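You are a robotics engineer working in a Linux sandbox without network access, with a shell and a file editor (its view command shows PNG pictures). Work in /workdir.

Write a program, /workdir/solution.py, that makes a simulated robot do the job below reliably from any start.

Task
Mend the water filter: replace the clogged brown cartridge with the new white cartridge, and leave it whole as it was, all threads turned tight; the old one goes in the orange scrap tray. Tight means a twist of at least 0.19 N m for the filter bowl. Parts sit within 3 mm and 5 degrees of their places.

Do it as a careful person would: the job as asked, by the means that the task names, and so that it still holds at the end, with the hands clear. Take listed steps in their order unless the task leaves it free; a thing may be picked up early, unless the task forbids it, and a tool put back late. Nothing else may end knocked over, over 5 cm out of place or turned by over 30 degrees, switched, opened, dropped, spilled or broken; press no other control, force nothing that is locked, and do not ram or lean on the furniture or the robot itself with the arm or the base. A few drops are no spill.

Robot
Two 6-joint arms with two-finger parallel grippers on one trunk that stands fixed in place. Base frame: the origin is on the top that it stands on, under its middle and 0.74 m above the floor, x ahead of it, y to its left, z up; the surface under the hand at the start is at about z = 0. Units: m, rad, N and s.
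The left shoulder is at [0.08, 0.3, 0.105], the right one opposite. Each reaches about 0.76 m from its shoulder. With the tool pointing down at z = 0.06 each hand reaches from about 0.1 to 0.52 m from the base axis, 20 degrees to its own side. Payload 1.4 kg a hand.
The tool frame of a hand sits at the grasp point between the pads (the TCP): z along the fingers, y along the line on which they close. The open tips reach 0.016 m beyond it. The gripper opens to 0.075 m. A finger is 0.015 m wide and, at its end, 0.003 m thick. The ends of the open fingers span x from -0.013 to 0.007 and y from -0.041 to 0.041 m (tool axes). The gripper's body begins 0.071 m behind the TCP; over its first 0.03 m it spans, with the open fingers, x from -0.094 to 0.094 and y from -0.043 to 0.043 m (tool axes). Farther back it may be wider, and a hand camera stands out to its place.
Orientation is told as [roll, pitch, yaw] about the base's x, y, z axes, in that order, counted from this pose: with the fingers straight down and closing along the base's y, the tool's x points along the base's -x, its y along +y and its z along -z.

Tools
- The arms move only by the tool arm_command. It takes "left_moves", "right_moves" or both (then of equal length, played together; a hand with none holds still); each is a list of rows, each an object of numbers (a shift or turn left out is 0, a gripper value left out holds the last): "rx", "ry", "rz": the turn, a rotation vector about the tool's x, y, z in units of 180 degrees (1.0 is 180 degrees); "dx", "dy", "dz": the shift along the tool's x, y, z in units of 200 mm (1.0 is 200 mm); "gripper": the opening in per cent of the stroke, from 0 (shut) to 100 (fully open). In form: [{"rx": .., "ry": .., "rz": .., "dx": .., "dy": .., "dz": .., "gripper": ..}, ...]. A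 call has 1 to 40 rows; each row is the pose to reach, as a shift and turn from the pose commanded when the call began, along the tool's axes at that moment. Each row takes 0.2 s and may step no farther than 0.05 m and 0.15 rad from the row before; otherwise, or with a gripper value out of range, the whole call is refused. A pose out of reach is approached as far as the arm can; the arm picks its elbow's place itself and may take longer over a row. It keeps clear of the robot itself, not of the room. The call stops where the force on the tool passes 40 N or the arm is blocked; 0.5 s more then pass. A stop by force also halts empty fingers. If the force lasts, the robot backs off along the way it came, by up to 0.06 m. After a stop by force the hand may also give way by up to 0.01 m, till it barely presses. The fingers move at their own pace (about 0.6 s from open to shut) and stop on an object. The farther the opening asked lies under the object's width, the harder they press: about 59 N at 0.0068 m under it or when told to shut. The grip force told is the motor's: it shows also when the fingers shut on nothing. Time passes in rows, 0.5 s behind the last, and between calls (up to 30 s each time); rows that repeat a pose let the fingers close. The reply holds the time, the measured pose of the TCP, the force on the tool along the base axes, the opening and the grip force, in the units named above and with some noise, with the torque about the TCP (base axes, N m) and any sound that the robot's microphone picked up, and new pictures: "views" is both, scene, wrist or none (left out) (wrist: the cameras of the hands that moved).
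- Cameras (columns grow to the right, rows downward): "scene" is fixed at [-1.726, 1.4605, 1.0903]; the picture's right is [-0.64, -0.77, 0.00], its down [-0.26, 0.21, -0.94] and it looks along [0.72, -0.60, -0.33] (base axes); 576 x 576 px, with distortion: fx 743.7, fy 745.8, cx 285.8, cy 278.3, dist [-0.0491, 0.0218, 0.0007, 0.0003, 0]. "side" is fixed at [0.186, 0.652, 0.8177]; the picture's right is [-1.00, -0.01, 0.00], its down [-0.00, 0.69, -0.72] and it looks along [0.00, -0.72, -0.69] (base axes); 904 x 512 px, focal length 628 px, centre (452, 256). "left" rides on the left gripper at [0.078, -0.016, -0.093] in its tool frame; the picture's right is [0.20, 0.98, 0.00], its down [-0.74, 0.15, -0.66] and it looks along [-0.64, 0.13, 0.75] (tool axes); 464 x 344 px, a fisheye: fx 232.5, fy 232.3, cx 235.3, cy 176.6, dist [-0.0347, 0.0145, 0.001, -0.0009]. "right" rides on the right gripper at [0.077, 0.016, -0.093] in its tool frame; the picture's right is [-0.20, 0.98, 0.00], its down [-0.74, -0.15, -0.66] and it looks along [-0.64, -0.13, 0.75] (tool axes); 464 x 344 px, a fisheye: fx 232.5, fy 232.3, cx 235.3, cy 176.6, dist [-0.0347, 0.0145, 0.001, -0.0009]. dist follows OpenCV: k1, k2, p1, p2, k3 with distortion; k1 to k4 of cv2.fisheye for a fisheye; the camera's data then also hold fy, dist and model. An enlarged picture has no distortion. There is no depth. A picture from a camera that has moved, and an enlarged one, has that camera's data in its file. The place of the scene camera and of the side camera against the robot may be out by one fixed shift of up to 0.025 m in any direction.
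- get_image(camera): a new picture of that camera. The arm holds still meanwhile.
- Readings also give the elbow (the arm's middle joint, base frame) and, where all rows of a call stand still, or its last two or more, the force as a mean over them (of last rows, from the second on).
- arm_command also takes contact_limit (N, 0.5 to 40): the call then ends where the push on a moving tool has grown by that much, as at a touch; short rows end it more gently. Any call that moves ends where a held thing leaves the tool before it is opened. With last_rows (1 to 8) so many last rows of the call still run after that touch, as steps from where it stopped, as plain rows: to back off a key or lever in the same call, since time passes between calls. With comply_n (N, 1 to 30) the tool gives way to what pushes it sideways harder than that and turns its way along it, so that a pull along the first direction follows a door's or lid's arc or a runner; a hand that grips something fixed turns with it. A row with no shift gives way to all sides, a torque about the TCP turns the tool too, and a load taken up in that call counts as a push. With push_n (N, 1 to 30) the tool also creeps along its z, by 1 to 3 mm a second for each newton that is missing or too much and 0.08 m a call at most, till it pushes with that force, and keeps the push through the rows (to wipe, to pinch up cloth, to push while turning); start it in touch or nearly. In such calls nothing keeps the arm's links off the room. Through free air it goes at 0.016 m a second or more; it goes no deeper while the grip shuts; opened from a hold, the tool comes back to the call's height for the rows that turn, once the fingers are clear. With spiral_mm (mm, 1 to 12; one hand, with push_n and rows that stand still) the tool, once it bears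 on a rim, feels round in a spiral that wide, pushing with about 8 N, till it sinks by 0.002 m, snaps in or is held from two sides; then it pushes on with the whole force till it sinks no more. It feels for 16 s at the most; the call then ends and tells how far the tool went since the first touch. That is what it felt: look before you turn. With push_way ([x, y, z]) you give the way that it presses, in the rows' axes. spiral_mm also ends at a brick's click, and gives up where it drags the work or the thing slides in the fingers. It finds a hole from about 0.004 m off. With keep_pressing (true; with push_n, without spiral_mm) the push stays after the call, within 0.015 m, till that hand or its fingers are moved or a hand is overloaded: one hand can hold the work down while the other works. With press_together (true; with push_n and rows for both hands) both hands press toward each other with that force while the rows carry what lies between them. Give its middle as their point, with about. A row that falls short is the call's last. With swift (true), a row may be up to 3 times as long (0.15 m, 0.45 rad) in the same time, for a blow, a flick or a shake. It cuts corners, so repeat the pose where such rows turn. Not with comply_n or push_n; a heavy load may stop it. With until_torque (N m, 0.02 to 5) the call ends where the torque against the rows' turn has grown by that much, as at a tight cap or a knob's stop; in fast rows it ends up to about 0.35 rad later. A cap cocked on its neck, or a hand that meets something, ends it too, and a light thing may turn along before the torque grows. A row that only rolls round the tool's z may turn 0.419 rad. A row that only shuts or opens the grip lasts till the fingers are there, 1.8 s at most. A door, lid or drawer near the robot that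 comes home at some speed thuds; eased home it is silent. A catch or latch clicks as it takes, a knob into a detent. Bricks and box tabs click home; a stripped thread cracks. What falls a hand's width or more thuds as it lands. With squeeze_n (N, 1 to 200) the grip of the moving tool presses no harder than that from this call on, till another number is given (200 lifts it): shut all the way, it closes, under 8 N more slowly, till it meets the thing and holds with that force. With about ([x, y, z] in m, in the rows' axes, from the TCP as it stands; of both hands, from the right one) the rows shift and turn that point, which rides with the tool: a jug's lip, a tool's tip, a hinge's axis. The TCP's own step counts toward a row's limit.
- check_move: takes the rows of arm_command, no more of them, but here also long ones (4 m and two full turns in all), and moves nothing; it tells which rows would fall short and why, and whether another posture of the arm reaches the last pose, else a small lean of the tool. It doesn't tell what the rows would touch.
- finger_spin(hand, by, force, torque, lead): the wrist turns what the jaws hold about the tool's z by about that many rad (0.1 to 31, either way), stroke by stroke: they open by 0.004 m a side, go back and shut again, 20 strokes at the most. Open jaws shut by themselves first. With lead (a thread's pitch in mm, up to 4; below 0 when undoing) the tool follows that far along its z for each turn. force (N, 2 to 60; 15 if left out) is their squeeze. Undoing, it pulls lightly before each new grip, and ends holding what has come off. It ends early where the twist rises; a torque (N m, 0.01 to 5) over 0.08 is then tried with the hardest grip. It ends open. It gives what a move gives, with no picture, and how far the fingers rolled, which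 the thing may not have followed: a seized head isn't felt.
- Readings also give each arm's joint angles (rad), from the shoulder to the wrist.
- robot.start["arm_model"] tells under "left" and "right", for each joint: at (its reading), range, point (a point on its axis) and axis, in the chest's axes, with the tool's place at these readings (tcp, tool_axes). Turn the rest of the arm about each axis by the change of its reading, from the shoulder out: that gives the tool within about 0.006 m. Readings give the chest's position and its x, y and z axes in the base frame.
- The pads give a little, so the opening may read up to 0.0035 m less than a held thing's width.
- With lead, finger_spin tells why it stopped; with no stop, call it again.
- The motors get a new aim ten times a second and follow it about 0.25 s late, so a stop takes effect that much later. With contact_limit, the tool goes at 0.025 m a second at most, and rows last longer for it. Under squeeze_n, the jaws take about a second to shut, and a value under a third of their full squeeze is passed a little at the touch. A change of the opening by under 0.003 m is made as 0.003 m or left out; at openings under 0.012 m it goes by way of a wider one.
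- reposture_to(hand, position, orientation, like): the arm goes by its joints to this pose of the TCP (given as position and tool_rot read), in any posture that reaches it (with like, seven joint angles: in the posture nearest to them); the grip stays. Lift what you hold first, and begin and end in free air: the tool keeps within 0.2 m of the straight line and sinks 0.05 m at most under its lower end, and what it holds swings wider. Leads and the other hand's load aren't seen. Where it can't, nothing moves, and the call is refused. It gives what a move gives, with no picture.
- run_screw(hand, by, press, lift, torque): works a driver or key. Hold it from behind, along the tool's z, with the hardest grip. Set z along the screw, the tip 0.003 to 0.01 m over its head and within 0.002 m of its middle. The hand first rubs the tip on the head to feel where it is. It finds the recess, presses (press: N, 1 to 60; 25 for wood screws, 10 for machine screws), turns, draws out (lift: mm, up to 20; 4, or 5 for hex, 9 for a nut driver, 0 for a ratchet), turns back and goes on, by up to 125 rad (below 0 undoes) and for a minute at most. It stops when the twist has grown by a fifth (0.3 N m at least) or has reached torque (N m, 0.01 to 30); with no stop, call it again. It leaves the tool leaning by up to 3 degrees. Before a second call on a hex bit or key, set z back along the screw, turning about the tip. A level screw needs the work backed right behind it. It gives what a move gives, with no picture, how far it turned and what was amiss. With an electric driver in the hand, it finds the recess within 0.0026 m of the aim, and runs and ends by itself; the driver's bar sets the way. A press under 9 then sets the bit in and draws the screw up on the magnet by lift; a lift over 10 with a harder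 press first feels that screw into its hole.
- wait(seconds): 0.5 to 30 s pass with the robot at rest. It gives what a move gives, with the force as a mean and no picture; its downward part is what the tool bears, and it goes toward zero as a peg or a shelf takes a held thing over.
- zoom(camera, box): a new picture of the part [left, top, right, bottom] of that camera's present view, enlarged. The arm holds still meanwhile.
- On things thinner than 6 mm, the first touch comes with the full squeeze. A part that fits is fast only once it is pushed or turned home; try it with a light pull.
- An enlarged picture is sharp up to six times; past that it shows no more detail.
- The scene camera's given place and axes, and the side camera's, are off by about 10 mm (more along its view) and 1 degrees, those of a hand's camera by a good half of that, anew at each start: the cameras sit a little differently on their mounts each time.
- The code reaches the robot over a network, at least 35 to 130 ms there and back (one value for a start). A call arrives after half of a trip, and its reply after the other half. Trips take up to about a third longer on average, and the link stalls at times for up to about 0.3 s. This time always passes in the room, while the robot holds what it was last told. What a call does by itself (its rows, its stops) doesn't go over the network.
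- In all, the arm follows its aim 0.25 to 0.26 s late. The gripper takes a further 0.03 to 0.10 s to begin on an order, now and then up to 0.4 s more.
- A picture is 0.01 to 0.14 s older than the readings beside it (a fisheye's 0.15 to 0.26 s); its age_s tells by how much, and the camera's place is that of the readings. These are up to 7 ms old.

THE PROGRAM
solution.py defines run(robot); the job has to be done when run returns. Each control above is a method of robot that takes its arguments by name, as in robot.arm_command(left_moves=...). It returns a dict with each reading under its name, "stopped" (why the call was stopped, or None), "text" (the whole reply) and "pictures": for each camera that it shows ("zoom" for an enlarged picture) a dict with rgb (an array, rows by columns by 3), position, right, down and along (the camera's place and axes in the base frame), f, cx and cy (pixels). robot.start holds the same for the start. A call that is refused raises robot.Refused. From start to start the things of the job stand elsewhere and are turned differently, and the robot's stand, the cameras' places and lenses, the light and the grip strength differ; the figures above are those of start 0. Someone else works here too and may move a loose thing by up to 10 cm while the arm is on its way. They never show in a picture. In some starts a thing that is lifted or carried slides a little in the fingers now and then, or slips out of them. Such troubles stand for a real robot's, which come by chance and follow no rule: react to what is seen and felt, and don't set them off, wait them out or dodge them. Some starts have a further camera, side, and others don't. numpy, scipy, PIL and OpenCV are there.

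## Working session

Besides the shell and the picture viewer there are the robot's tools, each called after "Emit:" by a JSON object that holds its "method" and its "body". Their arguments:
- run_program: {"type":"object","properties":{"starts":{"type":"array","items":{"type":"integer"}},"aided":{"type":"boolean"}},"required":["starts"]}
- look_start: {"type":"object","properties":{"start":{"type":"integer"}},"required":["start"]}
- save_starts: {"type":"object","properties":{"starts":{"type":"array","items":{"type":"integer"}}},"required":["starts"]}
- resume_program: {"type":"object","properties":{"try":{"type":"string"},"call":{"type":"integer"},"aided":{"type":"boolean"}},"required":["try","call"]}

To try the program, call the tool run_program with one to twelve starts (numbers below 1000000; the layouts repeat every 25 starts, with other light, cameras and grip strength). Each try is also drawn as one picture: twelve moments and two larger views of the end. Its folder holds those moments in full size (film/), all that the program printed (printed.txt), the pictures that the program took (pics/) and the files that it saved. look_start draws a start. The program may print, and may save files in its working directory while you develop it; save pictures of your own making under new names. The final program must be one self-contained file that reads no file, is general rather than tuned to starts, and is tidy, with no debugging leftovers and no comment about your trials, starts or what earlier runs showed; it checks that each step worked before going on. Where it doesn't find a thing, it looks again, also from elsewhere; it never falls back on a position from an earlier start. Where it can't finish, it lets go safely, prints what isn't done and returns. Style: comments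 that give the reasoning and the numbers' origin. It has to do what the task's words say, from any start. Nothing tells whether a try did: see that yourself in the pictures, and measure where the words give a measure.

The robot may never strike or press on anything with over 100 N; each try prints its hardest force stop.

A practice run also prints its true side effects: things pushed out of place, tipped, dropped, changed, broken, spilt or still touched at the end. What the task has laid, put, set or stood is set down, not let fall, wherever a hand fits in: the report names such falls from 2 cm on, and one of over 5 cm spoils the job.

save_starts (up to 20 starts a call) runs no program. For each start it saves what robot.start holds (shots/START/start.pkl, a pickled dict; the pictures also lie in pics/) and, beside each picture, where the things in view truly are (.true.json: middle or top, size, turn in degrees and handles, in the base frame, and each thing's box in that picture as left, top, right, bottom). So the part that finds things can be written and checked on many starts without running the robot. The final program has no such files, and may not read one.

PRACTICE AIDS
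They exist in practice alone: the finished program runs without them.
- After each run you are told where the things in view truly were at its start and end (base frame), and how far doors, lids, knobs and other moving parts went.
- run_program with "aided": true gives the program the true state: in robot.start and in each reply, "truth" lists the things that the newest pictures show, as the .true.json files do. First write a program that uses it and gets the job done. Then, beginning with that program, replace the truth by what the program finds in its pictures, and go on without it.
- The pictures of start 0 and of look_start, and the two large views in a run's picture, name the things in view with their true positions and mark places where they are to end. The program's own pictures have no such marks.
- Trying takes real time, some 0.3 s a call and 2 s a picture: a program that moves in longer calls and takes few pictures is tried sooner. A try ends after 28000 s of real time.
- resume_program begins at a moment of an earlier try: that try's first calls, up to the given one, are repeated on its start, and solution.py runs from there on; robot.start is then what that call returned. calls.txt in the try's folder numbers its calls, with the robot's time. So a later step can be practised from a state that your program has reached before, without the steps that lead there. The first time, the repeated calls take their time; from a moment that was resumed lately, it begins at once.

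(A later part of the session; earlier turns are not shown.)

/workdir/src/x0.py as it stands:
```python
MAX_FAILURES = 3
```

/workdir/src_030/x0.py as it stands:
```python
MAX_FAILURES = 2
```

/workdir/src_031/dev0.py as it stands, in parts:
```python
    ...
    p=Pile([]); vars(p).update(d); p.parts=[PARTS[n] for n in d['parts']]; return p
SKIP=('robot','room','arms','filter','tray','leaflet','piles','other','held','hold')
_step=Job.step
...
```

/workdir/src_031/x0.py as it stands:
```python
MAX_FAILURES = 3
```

Emit:
{"method": "run_program", "body": {"starts": [67,78,103,105,107,109,111,113,115,116,117,119], "aided": true}}

```text
start 67: the program ran to its end; ended at 86 s after 41 calls; force stops 0; side effects: none; picture: runs/034_start67/film.png
truly, at the start (base frame, m): white cartridge middle [0.018, -0.152, 0.016], turned 46.0 degrees; mesh screen middle [0.165, -0.07, 0.076], turned -90.0 degrees; resin cartridge middle [0.165, -0.07, 0.093], turned -90.0 degrees; mesh screen middle [0.165, -0.07, 0.111], turned -90.0 degrees; carbon cartridge middle [0.165, -0.07, 0.128], turned -90.0 degrees; top strainer middle [0.165, -0.07, 0.146], turned -90.0 degrees; filter bowl middle [0.165, -0.07, 0.107], turned -90.0 degrees; clogged brown cartridge middle [0.165, -0.07, 0.058], turned -90.0 degrees; orange scrap tray top [0.287, -0.374, 0.004], turned -82.0 degrees; orange scrap tray middle [0.287, -0.374, 0.014], turned -82.0 degrees; filter leaflet middle [0.4, -0.07, 0.133], turned -86.0 degrees
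truly, at the end (base frame, m): white cartridge middle [0.018, -0.152, 0.016], turned 46.0 degrees; mesh screen middle [0.165, -0.07, 0.076], turned -90.0 degrees; resin cartridge middle [0.165, -0.07, 0.093], turned -90.0 degrees; mesh screen middle [0.165, -0.07, 0.111], turned -90.0 degrees; carbon cartridge middle [0.165, -0.07, 0.128], turned -90.0 degrees; top strainer middle [0.165, -0.07, 0.146], turned -90.0 degrees; filter bowl middle [0.165, -0.07, 0.107], turned -90.0 degrees; clogged brown cartridge middle [0.165, -0.07, 0.058], turned -90.0 degrees; orange scrap tray top [0.287, -0.374, 0.004], turned -82.0 degrees; orange scrap tray middle [0.287, -0.374, 0.014], turned -82.0 degrees
Traceback (most recent call last):
  File "solution.py", line 1752, in run
    try: _run(r)
         ~~~~^^^
  File "solution.py", line 1659, in run
    job.work()
    ~~~~~~~~^^
  File "solution.py", line 1622, in work
    if self.step():
       ~~~~~~~~~^^
  File "solution.py", line 1737, in step
    pickle.dump(st,open('state_%d.pkl'%D.n,'wb')); say('STEP',[desc(p.parts) for p in s.piles],[a.held and desc(a.held.parts) for a in s.arms])
    ~~~~~~~~~~~^^^^^^^^^^^^^^^^^^^^^^^^^^^^^^^^^^
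AttributeError: Can't get local object 'block.<locals>.distance'

start 78: the program ran to its end; ended at 83 s after 41 calls; force stops 0; side effects: none; picture: runs/034_start78/film.png
truly, at the start (base frame, m): white cartridge middle [0.021, 0.09, 0.016], turned 175.0 degrees; mesh screen middle [0.165, 0.23, 0.076], turned -90.0 degrees; resin cartridge middle [0.165, 0.229, 0.093], turned -91.0 degrees; mesh screen middle [0.166, 0.229, 0.111], turned -91.0 degrees; carbon cartridge middle [0.166, 0.228, 0.128], turned -94.0 degrees; top strainer middle [0.166, 0.229, 0.146], turned -93.0 degrees; filter bowl middle [0.165, 0.23, 0.107], turned -87.0 degrees; clogged brown cartridge middle [0.165, 0.23, 0.058], turned -90.0 degrees; filter leaflet middle [0.417, 0.342, 0.133], turned -70.0 degrees; orange scrap tray middle [0.219, -0.097, 0.014], turned -112.0 degrees
truly, at the end (base frame, m): white cartridge middle [0.021, 0.09, 0.016], turned 175.0 degrees; mesh screen middle [0.165, 0.23, 0.076], turned -90.0 degrees; resin cartridge middle [0.165, 0.229, 0.093], turned -91.0 degrees; mesh screen middle [0.166, 0.229, 0.111], turned -91.0 degrees; carbon cartridge middle [0.166, 0.228, 0.128], turned -94.0 degrees; top strainer middle [0.166, 0.229, 0.146], turned -93.0 degrees; filter bowl middle [0.165, 0.23, 0.107], turned -87.0 degrees; clogged brown cartridge middle [0.165, 0.23, 0.058], turned -90.0 degrees; filter leaflet middle [0.417, 0.342, 0.133], turned -70.0 degrees
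Traceback (most recent call last):
  File "solution.py", line 1752, in run
    try: _run(r)
         ~~~~^^^
  File "solution.py", line 1659, in run
    job.work()
    ~~~~~~~~^^
  File "solution.py", line 1622, in work
    if self.step():
       ~~~~~~~~~^^
  File "solution.py", line 1737, in step
    pickle.dump(st,open('state_%d.pkl'%D.n,'wb')); say('STEP',[desc(p.parts) for p in s.piles],[a.held and desc(a.held.parts) for a in s.arms])
    ~~~~~~~~~~~^^^^^^^^^^^^^^^^^^^^^^^^^^^^^^^^^^
AttributeError: Can't get local object 'block.<locals>.distance'

start 103: the program ran to its end; ended at 85 s after 41 calls; force stops 0; side effects: none; picture: runs/034_start103/film.png
truly, at the start (base frame, m): white cartridge middle [0.021, 0.09, 0.016], turned 175.0 degrees; mesh screen middle [0.165, 0.23, 0.076], turned -90.0 degrees; resin cartridge middle [0.165, 0.229, 0.093], turned -91.0 degrees; mesh screen middle [0.166, 0.229, 0.111], turned -91.0 degrees; carbon cartridge middle [0.166, 0.228, 0.128], turned -94.0 degrees; top strainer middle [0.166, 0.229, 0.146], turned -93.0 degrees; filter bowl middle [0.165, 0.23, 0.107], turned -89.0 degrees; clogged brown cartridge middle [0.165, 0.23, 0.058], turned -90.0 degrees; orange scrap tray top [0.219, -0.097, 0.004], turned -112.0 degrees; filter leaflet middle [0.418, 0.342, 0.133], turned -70.0 degrees; orange scrap tray middle [0.219, -0.097, 0.014], turned -112.0 degrees
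truly, at the end (base frame, m): white cartridge middle [0.021, 0.09, 0.016], turned 175.0 degrees; mesh screen middle [0.165, 0.23, 0.076], turned -90.0 degrees; resin cartridge middle [0.165, 0.229, 0.093], turned -91.0 degrees; mesh screen middle [0.166, 0.229, 0.111], turned -91.0 degrees; carbon cartridge middle [0.166, 0.228, 0.128], turned -94.0 degrees; top strainer middle [0.166, 0.229, 0.146], turned -93.0 degrees; filter bowl middle [0.165, 0.23, 0.107], turned -89.0 degrees; clogged brown cartridge middle [0.165, 0.23, 0.058], turned -90.0 degrees; orange scrap tray top [0.219, -0.097, 0.004], turned -112.0 degrees; filter leaflet middle [0.418, 0.342, 0.133], turned -70.0 degrees
Traceback (most recent call last):
  File "solution.py", line 1752, in run
    try: _run(r)
         ~~~~^^^
  File "solution.py", line 1659, in run
    job.work()
    ~~~~~~~~^^
  File "solution.py", line 1622, in work
    if self.step():
       ~~~~~~~~~^^
  File "solution.py", line 1737, in step
    pickle.dump(st,open('state_%d.pkl'%D.n,'wb')); say('STEP',[desc(p.parts) for p in s.piles],[a.held and desc(a.held.parts) for a in s.arms])
    ~~~~~~~~~~~^^^^^^^^^^^^^^^^^^^^^^^^^^^^^^^^^^
AttributeError: Can't get local object 'block.<locals>.distance'

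start 105: the program ran to its end; ended at 84 s after 41 calls; force stops 0; side effects: none; picture: runs/034_start105/film.png
truly, at the start (base frame, m): white cartridge middle [0.018, 0.125, 0.016], turned -115.0 degrees; mesh screen middle [0.165, 0.13, 0.076], turned -90.0 degrees; resin cartridge middle [0.165, 0.13, 0.093], turned -90.0 degrees; mesh screen middle [0.165, 0.13, 0.111], turned -90.0 degrees; carbon cartridge middle [0.165, 0.13, 0.128], turned -90.0 degrees; top strainer middle [0.165, 0.13, 0.146], turned -90.0 degrees; filter bowl middle [0.165, 0.13, 0.107], turned -90.0 degrees; clogged brown cartridge middle [0.165, 0.13, 0.058], turned -90.0 degrees; orange scrap tray top [0.17, -0.08, 0.004], turned -75.0 degrees; filter leaflet middle [0.409, 0.033, 0.133], turned -101.0 degrees; orange scrap tray middle [0.17, -0.08, 0.014], turned -75.0 degrees
truly, at the end (base frame, m): white cartridge middle [0.018, 0.125, 0.016], turned -115.0 degrees; mesh screen middle [0.165, 0.13, 0.076], turned -90.0 degrees; resin cartridge middle [0.165, 0.13, 0.093], turned -90.0 degrees; mesh screen middle [0.165, 0.13, 0.111], turned -90.0 degrees; carbon cartridge middle [0.165, 0.13, 0.128], turned -90.0 degrees; top strainer middle [0.165, 0.13, 0.146], turned -90.0 degrees; filter bowl middle [0.165, 0.13, 0.107], turned -90.0 degrees; clogged brown cartridge middle [0.165, 0.13, 0.058], turned -90.0 degrees; orange scrap tray top [0.17, -0.08, 0.004], turned -75.0 degrees
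Traceback (most recent call last):
  File "solution.py", line 1752, in run
    try: _run(r)
         ~~~~^^^
  File "solution.py", line 1659, in run
    job.work()
    ~~~~~~~~^^
  File "solution.py", line 1622, in work
    if self.step():
       ~~~~~~~~~^^
  File "solution.py", line 1737, in step
    pickle.dump(st,open('state_%d.pkl'%D.n,'wb')); say('STEP',[desc(p.parts) for p in s.piles],[a.held and desc(a.held.parts) for a in s.arms])
    ~~~~~~~~~~~^^^^^^^^^^^^^^^^^^^^^^^^^^^^^^^^^^
AttributeError: Can't get local object 'block.<locals>.distance'

start 107: the program ran to its end; ended at 84 s after 41 calls; force stops 0; side effects: none; picture: runs/034_start107/film.png
truly, at the start (base frame, m): white cartridge middle [0.03, -0.14, 0.016], turned -74.0 degrees; mesh screen middle [0.165, -0.07, 0.076], turned -90.0 degrees; resin cartridge middle [0.165, -0.07, 0.093], turned -90.0 degrees; mesh screen middle [0.165, -0.07, 0.111], turned -90.0 degrees; carbon cartridge middle [0.165, -0.07, 0.128], turned -90.0 degrees; top strainer middle [0.165, -0.07, 0.146], turned -90.0 degrees; filter bowl middle [0.165, -0.07, 0.107], turned -90.0 degrees; clogged brown cartridge middle [0.165, -0.07, 0.058], turned -90.0 degrees; orange scrap tray top [0.222, -0.35, 0.004], turned -62.0 degrees; orange scrap tray middle [0.222, -0.35, 0.014], turned -62.0 degrees; filter leaflet middle [0.432, -0.135, 0.133], turned -89.0 degrees
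truly, at the end (base frame, m): white cartridge middle [0.03, -0.14, 0.016], turned -74.0 degrees; mesh screen middle [0.165, -0.07, 0.076], turned -90.0 degrees; resin cartridge middle [0.165, -0.07, 0.093], turned -90.0 degrees; mesh screen middle [0.165, -0.07, 0.111], turned -90.0 degrees; carbon cartridge middle [0.165, -0.07, 0.128], turned -90.0 degrees; top strainer middle [0.165, -0.07, 0.146], turned -90.0 degrees; filter bowl middle [0.165, -0.07, 0.107], turned -90.0 degrees; clogged brown cartridge middle [0.165, -0.07, 0.058], turned -90.0 degrees; orange scrap tray top [0.222, -0.35, 0.004], turned -62.0 degrees; orange scrap tray middle [0.222, -0.35, 0.014], turned -62.0 degrees; filter leaflet middle [0.432, -0.135, 0.133], turned -89.0 degrees
Traceback (most recent call last):
  File "solution.py", line 1752, in run
    try: _run(r)
         ~~~~^^^
  File "solution.py", line 1659, in run
    job.work()
    ~~~~~~~~^^
  File "solution.py", line 1622, in work
    if self.step():
       ~~~~~~~~~^^
  File "solution.py", line 1737, in step
    pickle.dump(st,open('state_%d.pkl'%D.n,'wb')); say('STEP',[desc(p.parts) for p in s.piles],[a.held and desc(a.held.parts) for a in s.arms])
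    ~~~~~~~~~~~^^^^^^^^^^^^^^^^^^^^^^^^^^^^^^^^^^
AttributeError: Can't get local object 'block.<locals>.distance'

start 109: the program ran to its end; ended at 84 s after 41 calls; force stops 0; side effects: none; picture: runs/034_start109/film.png
truly, at the start (base frame, m): white cartridge middle [0.044, 0.143, 0.016], turned 126.0 degrees; mesh screen middle [0.165, 0.23, 0.076], turned -90.0 degrees; resin cartridge middle [0.165, 0.229, 0.093], turned -91.0 degrees; mesh screen middle [0.166, 0.229, 0.111], turned -91.0 degrees; carbon cartridge middle [0.166, 0.228, 0.128], turned -94.0 degrees; top strainer middle [0.166, 0.229, 0.146], turned -93.0 degrees; filter bowl middle [0.165, 0.23, 0.107], turned -87.0 degrees; clogged brown cartridge middle [0.165, 0.23, 0.058], turned -90.0 degrees; orange scrap tray top [0.174, -0.022, 0.004], turned 20.0 degrees; filter leaflet middle [0.415, 0.351, 0.133], turned -89.0 degrees; orange scrap tray middle [0.174, -0.022, 0.014], turned 20.0 degrees
truly, at the end (base frame, m): white cartridge middle [0.044, 0.143, 0.016], turned 126.0 degrees; mesh screen middle [0.165, 0.23, 0.076], turned -90.0 degrees; resin cartridge middle [0.165, 0.229, 0.093], turned -91.0 degrees; mesh screen middle [0.166, 0.229, 0.111], turned -91.0 degrees; carbon cartridge middle [0.166, 0.228, 0.128], turned -94.0 degrees; top strainer middle [0.166, 0.229, 0.146], turned -93.0 degrees; filter bowl middle [0.165, 0.23, 0.107], turned -87.0 degrees; clogged brown cartridge middle [0.165, 0.23, 0.058], turned -90.0 degrees; orange scrap tray top [0.174, -0.022, 0.004], turned 20.0 degrees; filter leaflet middle [0.415, 0.351, 0.133], turned -89.0 degrees
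Traceback (most recent call last):
  File "solution.py", line 1752, in run
    try: _run(r)
         ~~~~^^^
  File "solution.py", line 1659, in run
    job.work()
    ~~~~~~~~^^
  File "solution.py", line 1622, in work
    if self.step():
       ~~~~~~~~~^^
  File "solution.py", line 1737, in step
    pickle.dump(st,open('state_%d.pkl'%D.n,'wb')); say('STEP',[desc(p.parts) for p in s.piles],[a.held and desc(a.held.parts) for a in s.arms])
    ~~~~~~~~~~~^^^^^^^^^^^^^^^^^^^^^^^^^^^^^^^^^^
AttributeError: Can't get local object 'block.<locals>.distance'

start 111: the program ran to its end; ended at 85 s after 41 calls; force stops 0; side effects: none; picture: runs/034_start111/film.png
truly, at the start (base frame, m): white cartridge middle [0.014, 0.116, 0.016], turned -162.0 degrees; mesh screen middle [0.165, 0.13, 0.076], turned -90.0 degrees; resin cartridge middle [0.165, 0.13, 0.093], turned -90.0 degrees; mesh screen middle [0.165, 0.13, 0.111], turned -90.0 degrees; carbon cartridge middle [0.165, 0.13, 0.128], turned -90.0 degrees; top strainer middle [0.165, 0.13, 0.146], turned -90.0 degrees; filter bowl middle [0.165, 0.13, 0.107], turned -90.0 degrees; clogged brown cartridge middle [0.165, 0.13, 0.058], turned -90.0 degrees; orange scrap tray top [0.191, -0.094, 0.004], turned -58.0 degrees; filter leaflet middle [0.469, 0.071, 0.133], turned -79.0 degrees; orange scrap tray middle [0.191, -0.094, 0.014], turned -58.0 degrees
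truly, at the end (base frame, m): white cartridge middle [0.014, 0.116, 0.016], turned -162.0 degrees; mesh screen middle [0.165, 0.13, 0.076], turned -90.0 degrees; resin cartridge middle [0.165, 0.13, 0.093], turned -90.0 degrees; mesh screen middle [0.165, 0.13, 0.111], turned -90.0 degrees; carbon cartridge middle [0.165, 0.13, 0.128], turned -90.0 degrees; top strainer middle [0.165, 0.13, 0.146], turned -90.0 degrees; filter bowl middle [0.165, 0.13, 0.107], turned -90.0 degrees; clogged brown cartridge middle [0.165, 0.13, 0.058], turned -90.0 degrees; orange scrap tray top [0.191, -0.094, 0.004], turned -58.0 degrees
Traceback (most recent call last):
  File "solution.py", line 1752, in run
    try: _run(r)
         ~~~~^^^
  File "solution.py", line 1659, in run
    job.work()
    ~~~~~~~~^^
  File "solution.py", line 1622, in work
    if self.step():
       ~~~~~~~~~^^
  File "solution.py", line 1737, in step
    pickle.dump(st,open('state_%d.pkl'%D.n,'wb')); say('STEP',[desc(p.parts) for p in s.piles],[a.held and desc(a.held.parts) for a in s.arms])
    ~~~~~~~~~~~^^^^^^^^^^^^^^^^^^^^^^^^^^^^^^^^^^
AttributeError: Can't get local object 'block.<locals>.distance'

start 113: the program ran to its end; ended at 82 s after 41 calls; force stops 0; side effects: none; picture: runs/034_start113/film.png
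truly, at the start (base frame, m): white cartridge middle [0.016, -0.158, 0.016], turned 136.0 degrees; mesh screen middle [0.165, 0.03, 0.076], turned -90.0 degrees; resin cartridge middle [0.165, 0.03, 0.093], turned -90.0 degrees; mesh screen middle [0.165, 0.03, 0.111], turned -90.0 degrees; carbon cartridge middle [0.165, 0.03, 0.128], turned -90.0 degrees; top strainer middle [0.165, 0.03, 0.146], turned -90.0 degrees; filter bowl middle [0.165, 0.03, 0.107], turned -90.0 degrees; clogged brown cartridge middle [0.165, 0.03, 0.058], turned -90.0 degrees; orange scrap tray top [0.197, -0.236, 0.004], turned -114.0 degrees; orange scrap tray middle [0.197, -0.236, 0.014], turned -114.0 degrees; filter leaflet middle [0.449, -0.014, 0.133], turned -96.0 degrees
truly, at the end (base frame, m): white cartridge middle [0.016, -0.158, 0.016], turned 136.0 degrees; mesh screen middle [0.165, 0.03, 0.076], turned -90.0 degrees; resin cartridge middle [0.165, 0.03, 0.093], turned -90.0 degrees; mesh screen middle [0.165, 0.03, 0.111], turned -90.0 degrees; carbon cartridge middle [0.165, 0.03, 0.128], turned -90.0 degrees; top strainer middle [0.165, 0.03, 0.146], turned -90.0 degrees; filter bowl middle [0.165, 0.03, 0.107], turned -90.0 degrees; clogged brown cartridge middle [0.165, 0.03, 0.058], turned -90.0 degrees; orange scrap tray top [0.197, -0.236, 0.004], turned -114.0 degrees; orange scrap tray middle [0.197, -0.236, 0.014], turned -114.0 degrees
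Traceback (most recent call last):
  File "solution.py", line 1752, in run
    try: _run(r)
         ~~~~^^^
  File "solution.py", line 1659, in run
    job.work()
    ~~~~~~~~^^
  File "solution.py", line 1622, in work
    if self.step():
       ~~~~~~~~~^^
  File "solution.py", line 1737, in step
    pickle.dump(st,open('state_%d.pkl'%D.n,'wb')); say('STEP',[desc(p.parts) for p in s.piles],[a.held and desc(a.held.parts) for a in s.arms])
    ~~~~~~~~~~~^^^^^^^^^^^^^^^^^^^^^^^^^^^^^^^^^^
AttributeError: Can't get local object 'block.<locals>.distance'

start 115: the program ran to its end; ended at 85 s after 41 calls; force stops 0; side effects: none; picture: runs/034_start115/film.png
truly, at the start (base frame, m): white cartridge middle [0.022, 0.156, 0.016], turned 152.0 degrees; mesh screen middle [0.165, 0.13, 0.076], turned -90.0 degrees; resin cartridge middle [0.165, 0.13, 0.093], turned -90.0 degrees; mesh screen middle [0.165, 0.13, 0.111], turned -90.0 degrees; carbon cartridge middle [0.165, 0.13, 0.128], turned -90.0 degrees; top strainer middle [0.165, 0.13, 0.146], turned -90.0 degrees; filter bowl middle [0.165, 0.13, 0.107], turned -90.0 degrees; clogged brown cartridge middle [0.165, 0.13, 0.058], turned -90.0 degrees; orange scrap tray top [0.173, -0.121, 0.004], turned 160.0 degrees; filter leaflet middle [0.417, 0.25, 0.133], turned -97.0 degrees; orange scrap tray middle [0.173, -0.121, 0.014], turned 160.0 degrees
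truly, at the end (base frame, m): white cartridge middle [0.022, 0.156, 0.016], turned 152.0 degrees; mesh screen middle [0.165, 0.13, 0.076], turned -90.0 degrees; resin cartridge middle [0.165, 0.13, 0.093], turned -90.0 degrees; mesh screen middle [0.165, 0.13, 0.111], turned -90.0 degrees; carbon cartridge middle [0.165, 0.13, 0.128], turned -90.0 degrees; top strainer middle [0.165, 0.13, 0.146], turned -90.0 degrees; filter bowl middle [0.165, 0.13, 0.107], turned -90.0 degrees; clogged brown cartridge middle [0.165, 0.13, 0.058], turned -90.0 degrees; orange scrap tray top [0.173, -0.121, 0.004], turned 160.0 degrees; filter leaflet middle [0.417, 0.25, 0.133], turned -97.0 degrees
Traceback (most recent call last):
  File "solution.py", line 1752, in run
    try: _run(r)
         ~~~~^^^
  File "solution.py", line 1659, in run
    job.work()
    ~~~~~~~~^^
  File "solution.py", line 1622, in work
    if self.step():
       ~~~~~~~~~^^
  File "solution.py", line 1737, in step
    pickle.dump(st,open('state_%d.pkl'%D.n,'wb')); say('STEP',[desc(p.parts) for p in s.piles],[a.held and desc(a.held.parts) for a in s.arms])
    ~~~~~~~~~~~^^^^^^^^^^^^^^^^^^^^^^^^^^^^^^^^^^
AttributeError: Can't get local object 'block.<locals>.distance'

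start 116: the program ran to its end; ended at 164 s after 87 calls; force stops 0; side effects: none; picture: runs/034_start116/film.png
truly, at the start (base frame, m): white cartridge middle [0.06, -0.147, 0.016], turned -34.0 degrees; mesh screen middle [0.165, -0.07, 0.076], turned -90.0 degrees; resin cartridge middle [0.165, -0.07, 0.093], turned -90.0 degrees; mesh screen middle [0.165, -0.07, 0.111], turned -90.0 degrees; carbon cartridge middle [0.165, -0.07, 0.128], turned -90.0 degrees; top strainer middle [0.165, -0.07, 0.146], turned -90.0 degrees; filter bowl middle [0.165, -0.07, 0.107], turned -90.0 degrees; clogged brown cartridge middle [0.165, -0.07, 0.058], turned -90.0 degrees; orange scrap tray top [0.204, -0.241, 0.004], turned -71.0 degrees; orange scrap tray middle [0.204, -0.241, 0.014], turned -71.0 degrees; filter leaflet middle [0.452, -0.164, 0.133], turned -102.0 degrees
truly, at the end (base frame, m): white cartridge middle [0.06, -0.147, 0.016], turned -34.0 degrees; mesh screen middle [0.165, -0.07, 0.076], turned -90.0 degrees; resin cartridge middle [0.165, -0.07, 0.093], turned -90.0 degrees; mesh screen middle [0.165, -0.07, 0.111], turned -90.0 degrees; carbon cartridge middle [0.165, -0.07, 0.128], turned -90.0 degrees; top strainer middle [0.165, -0.07, 0.146], turned -90.0 degrees; filter bowl middle [0.165, -0.07, 0.107], turned -90.0 degrees; clogged brown cartridge middle [0.165, -0.07, 0.058], turned -90.0 degrees; orange scrap tray top [0.204, -0.241, 0.004], turned -71.0 degrees; orange scrap tray middle [0.204, -0.241, 0.014], turned -71.0 degrees; filter leaflet middle [0.452, -0.164, 0.133], turned -102.0 degrees
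Traceback (most recent call last):
  File "solution.py", line 1752, in run
    try: _run(r)
         ~~~~^^^
  File "solution.py", line 1659, in run
    job.work()
    ~~~~~~~~^^
  File "solution.py", line 1622, in work
    if self.step():
       ~~~~~~~~~^^
  File "solution.py", line 1737, in step
    pickle.dump(st,open('state_%d.pkl'%D.n,'wb')); say('STEP',[desc(p.parts) for p in s.piles],[a.held and desc(a.held.parts) for a in s.arms])
    ~~~~~~~~~~~^^^^^^^^^^^^^^^^^^^^^^^^^^^^^^^^^^
AttributeError: Can't get local object 'block.<locals>.distance'

start 117: the program ran to its end; ended at 85 s after 41 calls; force stops 0; side effects: none; picture: runs/034_start117/film.png
truly, at the start (base frame, m): white cartridge middle [0.018, -0.152, 0.016], turned 46.0 degrees; mesh screen middle [0.165, -0.07, 0.076], turned -90.0 degrees; resin cartridge middle [0.165, -0.07, 0.093], turned -90.0 degrees; mesh screen middle [0.165, -0.07, 0.111], turned -90.0 degrees; carbon cartridge middle [0.165, -0.07, 0.128], turned -90.0 degrees; top strainer middle [0.165, -0.07, 0.146], turned -90.0 degrees; filter bowl middle [0.165, -0.07, 0.107], turned -90.0 degrees; clogged brown cartridge middle [0.165, -0.07, 0.058], turned -90.0 degrees; orange scrap tray top [0.287, -0.374, 0.004], turned -82.0 degrees; orange scrap tray middle [0.287, -0.374, 0.014], turned -82.0 degrees; filter leaflet middle [0.4, -0.07, 0.133], turned -86.0 degrees
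truly, at the end (base frame, m): white cartridge middle [0.018, -0.152, 0.016], turned 46.0 degrees; mesh screen middle [0.165, -0.07, 0.076], turned -90.0 degrees; resin cartridge middle [0.165, -0.07, 0.093], turned -90.0 degrees; mesh screen middle [0.165, -0.07, 0.111], turned -90.0 degrees; carbon cartridge middle [0.165, -0.07, 0.128], turned -90.0 degrees; top strainer middle [0.165, -0.07, 0.146], turned -90.0 degrees; filter bowl middle [0.165, -0.07, 0.107], turned -90.0 degrees; clogged brown cartridge middle [0.165, -0.07, 0.058], turned -90.0 degrees; orange scrap tray top [0.287, -0.374, 0.004], turned -82.0 degrees; orange scrap tray middle [0.287, -0.374, 0.014], turned -82.0 degrees
Traceback (most recent call last):
  File "solution.py", line 1752, in run
    try: _run(r)
         ~~~~^^^
  File "solution.py", line 1659, in run
    job.work()
    ~~~~~~~~^^
  File "solution.py", line 1622, in work
    if self.step():
       ~~~~~~~~~^^
  File "solution.py", line 1737, in step
    pickle.dump(st,open('state_%d.pkl'%D.n,'wb')); say('STEP',[desc(p.parts) for p in s.piles],[a.held and desc(a.held.parts) for a in s.arms])
    ~~~~~~~~~~~^^^^^^^^^^^^^^^^^^^^^^^^^^^^^^^^^^
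AttributeError: Can't get local object 'block.<locals>.distance'

start 119: the program ran to its end; ended at 86 s after 41 calls; force stops 0; side effects: none; picture: runs/034_start119/film.png
truly, at the start (base frame, m): white cartridge middle [0.024, 0.098, 0.016], turned 114.0 degrees; mesh screen middle [0.165, 0.23, 0.076], turned -90.0 degrees; resin cartridge middle [0.165, 0.229, 0.093], turned -91.0 degrees; mesh screen middle [0.166, 0.229, 0.111], turned -91.0 degrees; carbon cartridge middle [0.166, 0.228, 0.128], turned -94.0 degrees; top strainer middle [0.166, 0.229, 0.146], turned -93.0 degrees; filter bowl middle [0.165, 0.23, 0.107], turned -87.0 degrees; clogged brown cartridge middle [0.165, 0.23, 0.058], turned -90.0 degrees; orange scrap tray top [0.159, -0.108, 0.004], turned -93.0 degrees; filter leaflet middle [0.393, 0.096, 0.133], turned -103.0 degrees; orange scrap tray middle [0.159, -0.108, 0.014], turned -93.0 degrees
truly, at the end (base frame, m): white cartridge middle [0.024, 0.098, 0.016], turned 114.0 degrees; mesh screen middle [0.165, 0.23, 0.076], turned -90.0 degrees; resin cartridge middle [0.165, 0.229, 0.093], turned -91.0 degrees; mesh screen middle [0.166, 0.229, 0.111], turned -91.0 degrees; carbon cartridge middle [0.166, 0.228, 0.128], turned -94.0 degrees; top strainer middle [0.166, 0.229, 0.146], turned -93.0 degrees; filter bowl middle [0.165, 0.23, 0.107], turned -87.0 degrees; clogged brown cartridge middle [0.165, 0.23, 0.058], turned -90.0 degrees; orange scrap tray top [0.159, -0.108, 0.004], turned -93.0 degrees; filter leaflet middle [0.393, 0.096, 0.133], turned -103.0 degrees
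Traceback (most recent call last):
  File "solution.py", line 1752, in run
    try: _run(r)
         ~~~~^^^
  File "solution.py", line 1659, in run
    job.work()
    ~~~~~~~~^^
  File "solution.py", line 1622, in work
    if self.step():
       ~~~~~~~~~^^
  File "solution.py", line 1737, in step
    pickle.dump(st,open('state_%d.pkl'%D.n,'wb')); say('STEP',[desc(p.parts) for p in s.piles],[a.held and desc(a.held.parts) for a in s.arms])
    ~~~~~~~~~~~^^^^^^^^^^^^^^^^^^^^^^^^^^^^^^^^^^
AttributeError: Can't get local object 'block.<locals>.distance'
```

```bash
cd /workdir && sed -i "s/SKIP=('robot','room',/SKIP=('base','robot','room',/" src/dev0.py && ./d.sh x0.py && grep -n "^SKIP" solution.py && grep -v "^ *[0-9]* *[0-9.]* *\. " runs/034_start116/dev.txt | head -20; ls dev; cat dev/all.sh; cat dev/o.sh
```

```text
1732:SKIP=('base','robot','room','arms','filter','tray','leaflet','piles','other','held','hold')
   0    0.0  > survey
  87  163.6  > recover
  87  163.6  Traceback (most recent call last):
  File "solution.py", line 1752, in run
    try: _run(r)
         ~~~~^^^
  File "solution.py", line 1659, in run
    job.work()
    ~~~~~~~~^^
  File "solution.py", line 1622, in work
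    if self.step():
       ~~~~~~~~~^^
  File "solution.py", line 1737, in step
    pickle.dump(st,open('state_%d.pkl'%D.n,'wb')); say('STEP',[desc(p.parts) for p in s.piles],[a.held and desc(a.held.parts) for a in s.arms])
    ~~~~~~~~~~~^^^^^^^^^^^^^^^^^^^^^^^^^^^^^^^^^^
AttributeError: Can't get local object 'block.<locals>.distance'

  87  163.6  END real 136 cpu 19
all.sh
b.sh
b1.py
b2.py
b3.py
b4.py
b5.py
b6.py
b7.py
b8.py
c1.py
c2.py
c3.py
c4.py
c5.py
c6.py
cam.py
e1.py
e2.py
e3.py
e4.py
e5.py
e6.py
e7.py
ed.py
ex.py
fingers.npy
fit.py
g1.py
g2.py
g3.py
g4.py
jac.py
k1.py
k2.pkl
k2.py
k3.py
k4.py
k5.py
kin.py
l.sh
ld.py
lib.py
lw.py
m1.py
m2.py
mont.py
mot.py
o.sh
off.py
p1.py
pa.pkl
pa.py
pa2.pkl
pa2.py
pa3.py
pr.pkl
pr.py
pr2.py
pr3.py
pr4.py
pr5.py
rz.py
s1.py
sight.pkl
sight2.pkl
st.pkl
st.py
t1.py
t10.py
t11.py
t12.py
t13.py
t14.py
t15.py
t16.py
t17.py
t18.py
t19.py
t2.py
t20.py
t21.py
t22.py
t23.py
t24.py
t25.py
t26.py
t27.py
t3.py
t4.py
t5.py
t6.py
t7.py
t8.py
t9.py
v.py
w1.py
w2.py
z.py
cd /workdir; ./b.sh p1.py p2.py p3.py p4.py p5.py p6.py p7.py p8.py; a=${1:-0}; (python3 dev/m1.py $(seq $a $((a+12))) > /tmp/a.txt 2>&1 &  python3 dev/m1.py $(seq $((a+13)) $((a+24))) > /tmp/b.txt 2>&1; wait); cat /tmp/a.txt /tmp/b.txt | sed 's/ take//g; s/aside//g' | cut -c1-320
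#!/bin/sh
# overview of troubles
for d in /workdir/runs/$1*; do echo "== $(basename $d) $(tail -1 $d/dev.txt | sed 's/  */ /g')"; grep -E "TROUBLE|CHECK|NOTE|< twist|Traceback" $d/dev.txt | grep -v "torque grew\|hardest press of base, trunk or arm so far: [0-9]* N'\]$" | sed 's/  */ /g' | uniq | cut -c1-${2:-190} | head -${3:-14}; done
```

Emit:
{"method": "run_program", "body": {"starts": [67,78,128,130,132,134,136,138,140,141,142,144], "aided": true}}

```text
start 67: the program ran to its end; ended at 1046 s after 779 calls; force stops 0; side effects: none; picture: runs/035_start67/film.png
truly, at the start (base frame, m): white cartridge middle [0.018, -0.152, 0.016], turned 46.0 degrees; mesh screen middle [0.165, -0.07, 0.076], turned -90.0 degrees; resin cartridge middle [0.165, -0.07, 0.093], turned -90.0 degrees; mesh screen middle [0.165, -0.07, 0.111], turned -90.0 degrees; carbon cartridge middle [0.165, -0.07, 0.128], turned -90.0 degrees; top strainer middle [0.165, -0.07, 0.146], turned -90.0 degrees; filter bowl middle [0.165, -0.07, 0.107], turned -90.0 degrees; clogged brown cartridge middle [0.165, -0.07, 0.058], turned -90.0 degrees; orange scrap tray top [0.287, -0.374, 0.004], turned -82.0 degrees; orange scrap tray middle [0.287, -0.374, 0.014], turned -82.0 degrees; filter leaflet middle [0.4, -0.07, 0.133], turned -86.0 degrees
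truly, at the end (base frame, m): 
Done: the filter is whole and tight, and the brown cartridge is in the tray.

start 78: the program ran to its end; ended at 1096 s after 947 calls; force stops 0; side effects: none; picture: runs/035_start78/film.png
truly, at the start (base frame, m): white cartridge middle [0.021, 0.09, 0.016], turned 175.0 degrees; mesh screen middle [0.165, 0.23, 0.076], turned -90.0 degrees; resin cartridge middle [0.165, 0.229, 0.093], turned -91.0 degrees; mesh screen middle [0.166, 0.229, 0.111], turned -91.0 degrees; carbon cartridge middle [0.166, 0.228, 0.128], turned -94.0 degrees; top strainer middle [0.166, 0.229, 0.146], turned -93.0 degrees; filter bowl middle [0.165, 0.23, 0.107], turned -87.0 degrees; clogged brown cartridge middle [0.165, 0.23, 0.058], turned -90.0 degrees; filter leaflet middle [0.417, 0.342, 0.133], turned -70.0 degrees; orange scrap tray middle [0.219, -0.097, 0.014], turned -112.0 degrees
truly, at the end (base frame, m): 
Done: the filter is whole and tight, and the brown cartridge is in the tray.

start 128: the program ran to its end; ended at 874 s after 676 calls; force stops 0; side effects: wf screen0 is still touched; picture: runs/035_start128/film.png
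truly, at the start (base frame, m): white cartridge middle [0.021, 0.09, 0.016], turned 175.0 degrees; mesh screen middle [0.165, 0.23, 0.076], turned -90.0 degrees; resin cartridge middle [0.165, 0.229, 0.093], turned -91.0 degrees; mesh screen middle [0.166, 0.229, 0.111], turned -91.0 degrees; carbon cartridge middle [0.166, 0.228, 0.128], turned -94.0 degrees; top strainer middle [0.166, 0.229, 0.146], turned -93.0 degrees; filter bowl middle [0.165, 0.23, 0.107], turned -87.0 degrees; clogged brown cartridge middle [0.165, 0.23, 0.058], turned -90.0 degrees; filter leaflet middle [0.417, 0.342, 0.133], turned -70.0 degrees; orange scrap tray middle [0.219, -0.097, 0.014], turned -112.0 degrees
truly, at the end (base frame, m): white cartridge middle [0.296, 0.062, 0.028], turned -147.0 degrees; mesh screen middle [0.296, 0.062, 0.046], turned -128.0 degrees; resin cartridge middle [0.442, -0.253, 0.016], turned -169.0 degrees; mesh screen middle [0.441, -0.254, 0.034], turned -169.0 degrees; carbon cartridge middle [0.442, -0.254, 0.051], turned 167.0 degrees; top strainer middle [0.442, -0.254, 0.069], turned 167.0 degrees; filter bowl middle [0.488, -0.047, 0.073], turned -131.0 degrees; clogged brown cartridge middle [0.218, -0.099, 0.02], turned 125.0 degrees; orange scrap tray top [0.219, -0.097, 0.004], turned -112.0 degrees; orange scrap tray middle [0.219, -0.097, 0.014], turned -112.0 degrees; filter leaflet middle [0.417, 0.342, 0.133], turned -70.0 degrees
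Trying again: the left hand stays 0.0044 m off its place at the white cartridge.
Trying again: the white cartridge is nowhere to be seen.
Trying again: the white cartridge is nowhere to be seen.
Not done, since the white cartridge is nowhere to be seen: the filter lacks the white cartridge, lower mesh, resin cartridge, upper mesh, carbon cartridge, strainer, bowl.
The left hand isn't clear yet: the place meant for the lower mesh isn't bare table.
The left hand isn't clear yet: the place meant for the lower mesh isn't bare table.
The left hand isn't clear yet: the place meant for the lower mesh isn't bare table.

start 130: the program ran to its end; ended at 939 s after 747 calls; force stops 0; side effects: none; picture: runs/035_start130/film.png
truly, at the start (base frame, m): white cartridge middle [0.018, 0.125, 0.016], turned -115.0 degrees; mesh screen middle [0.165, 0.13, 0.076], turned -90.0 degrees; resin cartridge middle [0.165, 0.13, 0.093], turned -90.0 degrees; mesh screen middle [0.165, 0.13, 0.111], turned -90.0 degrees; carbon cartridge middle [0.165, 0.13, 0.128], turned -90.0 degrees; top strainer middle [0.165, 0.13, 0.146], turned -90.0 degrees; filter bowl middle [0.165, 0.13, 0.107], turned -90.0 degrees; clogged brown cartridge middle [0.165, 0.13, 0.058], turned -90.0 degrees; orange scrap tray top [0.17, -0.08, 0.004], turned -75.0 degrees; filter leaflet middle [0.409, 0.033, 0.133], turned -101.0 degrees; orange scrap tray middle [0.17, -0.08, 0.014], turned -75.0 degrees
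truly, at the end (base frame, m): white cartridge middle [0.166, 0.13, 0.058], turned -89.0 degrees; mesh screen middle [0.166, 0.129, 0.076], turned -101.0 degrees; resin cartridge middle [0.166, 0.129, 0.093], turned -92.0 degrees; mesh screen middle [0.166, 0.129, 0.111], turned -92.0 degrees; carbon cartridge middle [0.165, 0.128, 0.128], turned -93.0 degrees; top strainer middle [0.165, 0.128, 0.146], turned -93.0 degrees; filter bowl middle [0.165, 0.13, 0.107], turned -90.0 degrees; clogged brown cartridge middle [0.173, -0.079, 0.02], turned 100.0 degrees; orange scrap tray top [0.17, -0.08, 0.004], turned -75.0 degrees
Done: the filter is whole and tight, and the brown cartridge is in the tray.

start 132: the program ran to its end; ended at 1023 s after 832 calls; force stops 0; side effects: none; picture: runs/035_start132/film.png
truly, at the start (base frame, m): white cartridge middle [0.03, -0.14, 0.016], turned -74.0 degrees; mesh screen middle [0.165, -0.07, 0.076], turned -90.0 degrees; resin cartridge middle [0.165, -0.07, 0.093], turned -90.0 degrees; mesh screen middle [0.165, -0.07, 0.111], turned -90.0 degrees; carbon cartridge middle [0.165, -0.07, 0.128], turned -90.0 degrees; top strainer middle [0.165, -0.07, 0.146], turned -90.0 degrees; filter bowl middle [0.165, -0.07, 0.107], turned -90.0 degrees; clogged brown cartridge middle [0.165, -0.07, 0.058], turned -90.0 degrees; orange scrap tray top [0.222, -0.35, 0.004], turned -62.0 degrees; orange scrap tray middle [0.222, -0.35, 0.014], turned -62.0 degrees; filter leaflet middle [0.432, -0.135, 0.133], turned -89.0 degrees
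truly, at the end (base frame, m): white cartridge middle [0.165, -0.07, 0.058], turned -47.0 degrees; mesh screen middle [0.164, -0.07, 0.076], turned -85.0 degrees; resin cartridge middle [0.164, -0.071, 0.093], turned -87.0 degrees; mesh screen middle [0.164, -0.071, 0.111], turned -87.0 degrees; carbon cartridge middle [0.165, -0.071, 0.128], turned -87.0 degrees; top strainer middle [0.165, -0.071, 0.146], turned -87.0 degrees; filter bowl middle [0.165, -0.07, 0.107], turned -68.0 degrees; clogged brown cartridge middle [0.224, -0.351, 0.02], turned -22.0 degrees; orange scrap tray top [0.222, -0.35, 0.004], turned -62.0 degrees; orange scrap tray middle [0.222, -0.35, 0.014], turned -62.0 degrees; filter leaflet middle [0.432, -0.135, 0.133], turned -89.0 degrees
Planning anew: the white cartridge stands 0.034 m from where it was seen.
Planning anew: the white cartridge stands 0.031 m from where it was seen.
Planning anew: the white cartridge stands 0.033 m from where it was seen.
Done: the filter is whole and tight, and the brown cartridge is in the tray.

start 134: the program ran to its end; ended at 986 s after 775 calls; force stops 0; side effects: none; picture: runs/035_start134/film.png
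truly, at the start (base frame, m): white cartridge middle [0.044, 0.143, 0.016], turned 126.0 degrees; mesh screen middle [0.165, 0.23, 0.076], turned -90.0 degrees; resin cartridge middle [0.165, 0.229, 0.093], turned -91.0 degrees; mesh screen middle [0.166, 0.229, 0.111], turned -91.0 degrees; carbon cartridge middle [0.166, 0.228, 0.128], turned -94.0 degrees; top strainer middle [0.166, 0.229, 0.146], turned -93.0 degrees; filter bowl middle [0.165, 0.23, 0.107], turned -87.0 degrees; clogged brown cartridge middle [0.165, 0.23, 0.058], turned -90.0 degrees; orange scrap tray top [0.174, -0.022, 0.004], turned 20.0 degrees; filter leaflet middle [0.415, 0.351, 0.133], turned -89.0 degrees; orange scrap tray middle [0.174, -0.022, 0.014], turned 20.0 degrees
truly, at the end (base frame, m): 
Done: the filter is whole and tight, and the brown cartridge is in the tray.

start 136: the program ran to its end; ended at 863 s after 672 calls; force stops 0; side effects: none; picture: runs/035_start136/film.png
truly, at the start (base frame, m): white cartridge middle [0.014, 0.116, 0.016], turned -162.0 degrees; mesh screen middle [0.165, 0.13, 0.076], turned -90.0 degrees; resin cartridge middle [0.165, 0.13, 0.093], turned -90.0 degrees; mesh screen middle [0.165, 0.13, 0.111], turned -90.0 degrees; carbon cartridge middle [0.165, 0.13, 0.128], turned -90.0 degrees; top strainer middle [0.165, 0.13, 0.146], turned -90.0 degrees; filter bowl middle [0.165, 0.13, 0.107], turned -90.0 degrees; clogged brown cartridge middle [0.165, 0.13, 0.058], turned -90.0 degrees; filter leaflet middle [0.469, 0.071, 0.133], turned -79.0 degrees; orange scrap tray middle [0.191, -0.094, 0.014], turned -58.0 degrees
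truly, at the end (base frame, m): 
Trying again: the place meant for the bowl isn't bare table.
Trying again: the place meant for the bowl isn't bare table.
Trying again: the place meant for the bowl isn't bare table.
Planning anew: the white cartridge stands 0.019 m from where it was seen.
Trying again: the left arm was stopped on its way: stopped in row 29 (left hand): the held thing left the tool; the commanded pose is now the measured one.
Done: the filter is whole and tight, and the brown cartridge is in the tray.

start 138: the program ran to its end; ended at 881 s after 621 calls; force stops 0; side effects: none; picture: runs/035_start138/film.png
truly, at the start (base frame, m): white cartridge middle [0.016, -0.158, 0.016], turned 136.0 degrees; mesh screen middle [0.165, 0.03, 0.076], turned -90.0 degrees; resin cartridge middle [0.165, 0.03, 0.093], turned -90.0 degrees; mesh screen middle [0.165, 0.03, 0.111], turned -90.0 degrees; carbon cartridge middle [0.165, 0.03, 0.128], turned -90.0 degrees; top strainer middle [0.165, 0.03, 0.146], turned -90.0 degrees; filter bowl middle [0.165, 0.03, 0.107], turned -90.0 degrees; clogged brown cartridge middle [0.165, 0.03, 0.058], turned -90.0 degrees; orange scrap tray top [0.197, -0.236, 0.004], turned -114.0 degrees; orange scrap tray middle [0.197, -0.236, 0.014], turned -114.0 degrees; filter leaflet middle [0.449, -0.014, 0.133], turned -96.0 degrees
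truly, at the end (base frame, m): white cartridge middle [0.165, 0.031, 0.058], turned 27.0 degrees; mesh screen middle [0.165, 0.031, 0.076], turned -135.0 degrees; resin cartridge middle [0.164, 0.032, 0.093], turned -68.0 degrees; mesh screen middle [0.164, 0.032, 0.111], turned -68.0 degrees; carbon cartridge middle [0.164, 0.031, 0.128], turned -74.0 degrees; top strainer middle [0.164, 0.031, 0.146], turned -74.0 degrees; filter bowl middle [0.165, 0.03, 0.107], turned 93.0 degrees; clogged brown cartridge middle [0.199, -0.236, 0.02], turned 2.0 degrees; orange scrap tray top [0.197, -0.236, 0.004], turned -114.0 degrees; orange scrap tray middle [0.197, -0.236, 0.014], turned -114.0 degrees
Done: the filter is whole and tight, and the brown cartridge is in the tray.

start 140: the program ran to its end; ended at 924 s after 687 calls; force stops 0; side effects: none; picture: runs/035_start140/film.png
truly, at the start (base frame, m): white cartridge middle [0.022, 0.156, 0.016], turned 152.0 degrees; mesh screen middle [0.165, 0.13, 0.076], turned -90.0 degrees; resin cartridge middle [0.165, 0.13, 0.093], turned -90.0 degrees; mesh screen middle [0.165, 0.13, 0.111], turned -90.0 degrees; carbon cartridge middle [0.165, 0.13, 0.128], turned -90.0 degrees; top strainer middle [0.165, 0.13, 0.146], turned -90.0 degrees; filter bowl middle [0.165, 0.13, 0.107], turned -90.0 degrees; clogged brown cartridge middle [0.165, 0.13, 0.058], turned -90.0 degrees; orange scrap tray top [0.173, -0.121, 0.004], turned 160.0 degrees; filter leaflet middle [0.417, 0.25, 0.133], turned -97.0 degrees; orange scrap tray middle [0.173, -0.121, 0.014], turned 160.0 degrees
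truly, at the end (base frame, m): 
Planning anew: the white cartridge stands 0.016 m from where it was seen.
Done: the filter is whole and tight, and the brown cartridge is in the tray.

start 141: the program ran to its end; ended at 1045 s after 865 calls; force stops 0; side effects: none; picture: runs/035_start141/film.png
truly, at the start (base frame, m): white cartridge middle [0.06, -0.147, 0.016], turned -34.0 degrees; mesh screen middle [0.165, -0.07, 0.076], turned -90.0 degrees; resin cartridge middle [0.165, -0.07, 0.093], turned -90.0 degrees; mesh screen middle [0.165, -0.07, 0.111], turned -90.0 degrees; carbon cartridge middle [0.165, -0.07, 0.128], turned -90.0 degrees; top strainer middle [0.165, -0.07, 0.146], turned -90.0 degrees; filter bowl middle [0.165, -0.07, 0.107], turned -90.0 degrees; clogged brown cartridge middle [0.165, -0.07, 0.058], turned -90.0 degrees; orange scrap tray top [0.204, -0.241, 0.004], turned -71.0 degrees; orange scrap tray middle [0.204, -0.241, 0.014], turned -71.0 degrees; filter leaflet middle [0.452, -0.164, 0.133], turned -102.0 degrees
truly, at the end (base frame, m): white cartridge middle [0.165, -0.07, 0.058], turned 8.0 degrees; mesh screen middle [0.165, -0.07, 0.076], turned -90.0 degrees; resin cartridge middle [0.166, -0.069, 0.093], turned -90.0 degrees; mesh screen middle [0.166, -0.069, 0.111], turned -90.0 degrees; carbon cartridge middle [0.166, -0.069, 0.128], turned -91.0 degrees; top strainer middle [0.166, -0.069, 0.146], turned -91.0 degrees; filter bowl middle [0.165, -0.07, 0.107], turned -71.0 degrees; clogged brown cartridge middle [0.197, -0.246, 0.02], turned -8.0 degrees; orange scrap tray top [0.204, -0.241, 0.004], turned -71.0 degrees; orange scrap tray middle [0.204, -0.241, 0.014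], turned -71.0 degrees; filter leaflet middle [0.452, -0.164, 0.133], turned -102.0 degrees
Done: the filter is whole and tight, and the brown cartridge is in the tray.

start 142: the program ran to its end; ended at 1059 s after 787 calls; force stops 0; side effects: none; picture: runs/035_start142/film.png
truly, at the start (base frame, m): white cartridge middle [0.018, -0.152, 0.016], turned 46.0 degrees; mesh screen middle [0.165, -0.07, 0.076], turned -90.0 degrees; resin cartridge middle [0.165, -0.07, 0.093], turned -90.0 degrees; mesh screen middle [0.165, -0.07, 0.111], turned -90.0 degrees; carbon cartridge middle [0.165, -0.07, 0.128], turned -90.0 degrees; top strainer middle [0.165, -0.07, 0.146], turned -90.0 degrees; filter bowl middle [0.165, -0.07, 0.107], turned -90.0 degrees; clogged brown cartridge middle [0.165, -0.07, 0.058], turned -90.0 degrees; orange scrap tray top [0.287, -0.374, 0.004], turned -82.0 degrees; orange scrap tray middle [0.287, -0.374, 0.014], turned -82.0 degrees; filter leaflet middle [0.4, -0.07, 0.133], turned -86.0 degrees
truly, at the end (base frame, m): white cartridge middle [0.165, -0.071, 0.058], turned 34.0 degrees; mesh screen middle [0.166, -0.071, 0.076], turned -80.0 degrees; resin cartridge middle [0.166, -0.07, 0.093], turned -89.0 degrees; mesh screen middle [0.166, -0.07, 0.111], turned -89.0 degrees; carbon cartridge middle [0.166, -0.07, 0.128], turned -89.0 degrees; top strainer middle [0.166, -0.07, 0.146], turned -89.0 degrees; filter bowl middle [0.165, -0.07, 0.107], turned -20.0 degrees; clogged brown cartridge middle [0.286, -0.373, 0.02], turned -71.0 degrees; orange scrap tray top [0.287, -0.374, 0.004], turned -82.0 degrees; orange scrap tray middle [0.287, -0.374, 0.014], turned -82.0 degrees
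Done: the filter is whole and tight, and the brown cartridge is in the tray.

start 144: the program ran to its end; ended at 1056 s after 900 calls; force stops 0; side effects: none; picture: runs/035_start144/film.png
truly, at the start (base frame, m): white cartridge middle [0.024, 0.098, 0.016], turned 114.0 degrees; mesh screen middle [0.165, 0.23, 0.076], turned -90.0 degrees; resin cartridge middle [0.165, 0.229, 0.093], turned -91.0 degrees; mesh screen middle [0.166, 0.229, 0.111], turned -91.0 degrees; carbon cartridge middle [0.166, 0.228, 0.128], turned -94.0 degrees; top strainer middle [0.166, 0.229, 0.146], turned -93.0 degrees; filter bowl middle [0.165, 0.23, 0.107], turned -87.0 degrees; clogged brown cartridge middle [0.165, 0.23, 0.058], turned -90.0 degrees; orange scrap tray top [0.159, -0.108, 0.004], turned -93.0 degrees; filter leaflet middle [0.393, 0.096, 0.133], turned -103.0 degrees; orange scrap tray middle [0.159, -0.108, 0.014], turned -93.0 degrees
truly, at the end (base frame, m): white cartridge middle [0.165, 0.229, 0.058], turned -158.0 degrees; mesh screen middle [0.164, 0.229, 0.076], turned -87.0 degrees; resin cartridge middle [0.165, 0.23, 0.093], turned -105.0 degrees; mesh screen middle [0.165, 0.229, 0.111], turned -105.0 degrees; carbon cartridge middle [0.166, 0.229, 0.128], turned -107.0 degrees; top strainer middle [0.166, 0.23, 0.146], turned -107.0 degrees; filter bowl middle [0.165, 0.23, 0.107], turned -59.0 degrees; clogged brown cartridge middle [0.159, -0.106, 0.02], turned 149.0 degrees; orange scrap tray top [0.159, -0.108, 0.004], turned -93.0 degrees; filter leaflet middle [0.393, 0.096, 0.133], turned -103.0 degrees
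Done: the filter is whole and tight, and the brown cartridge is in the tray.
```

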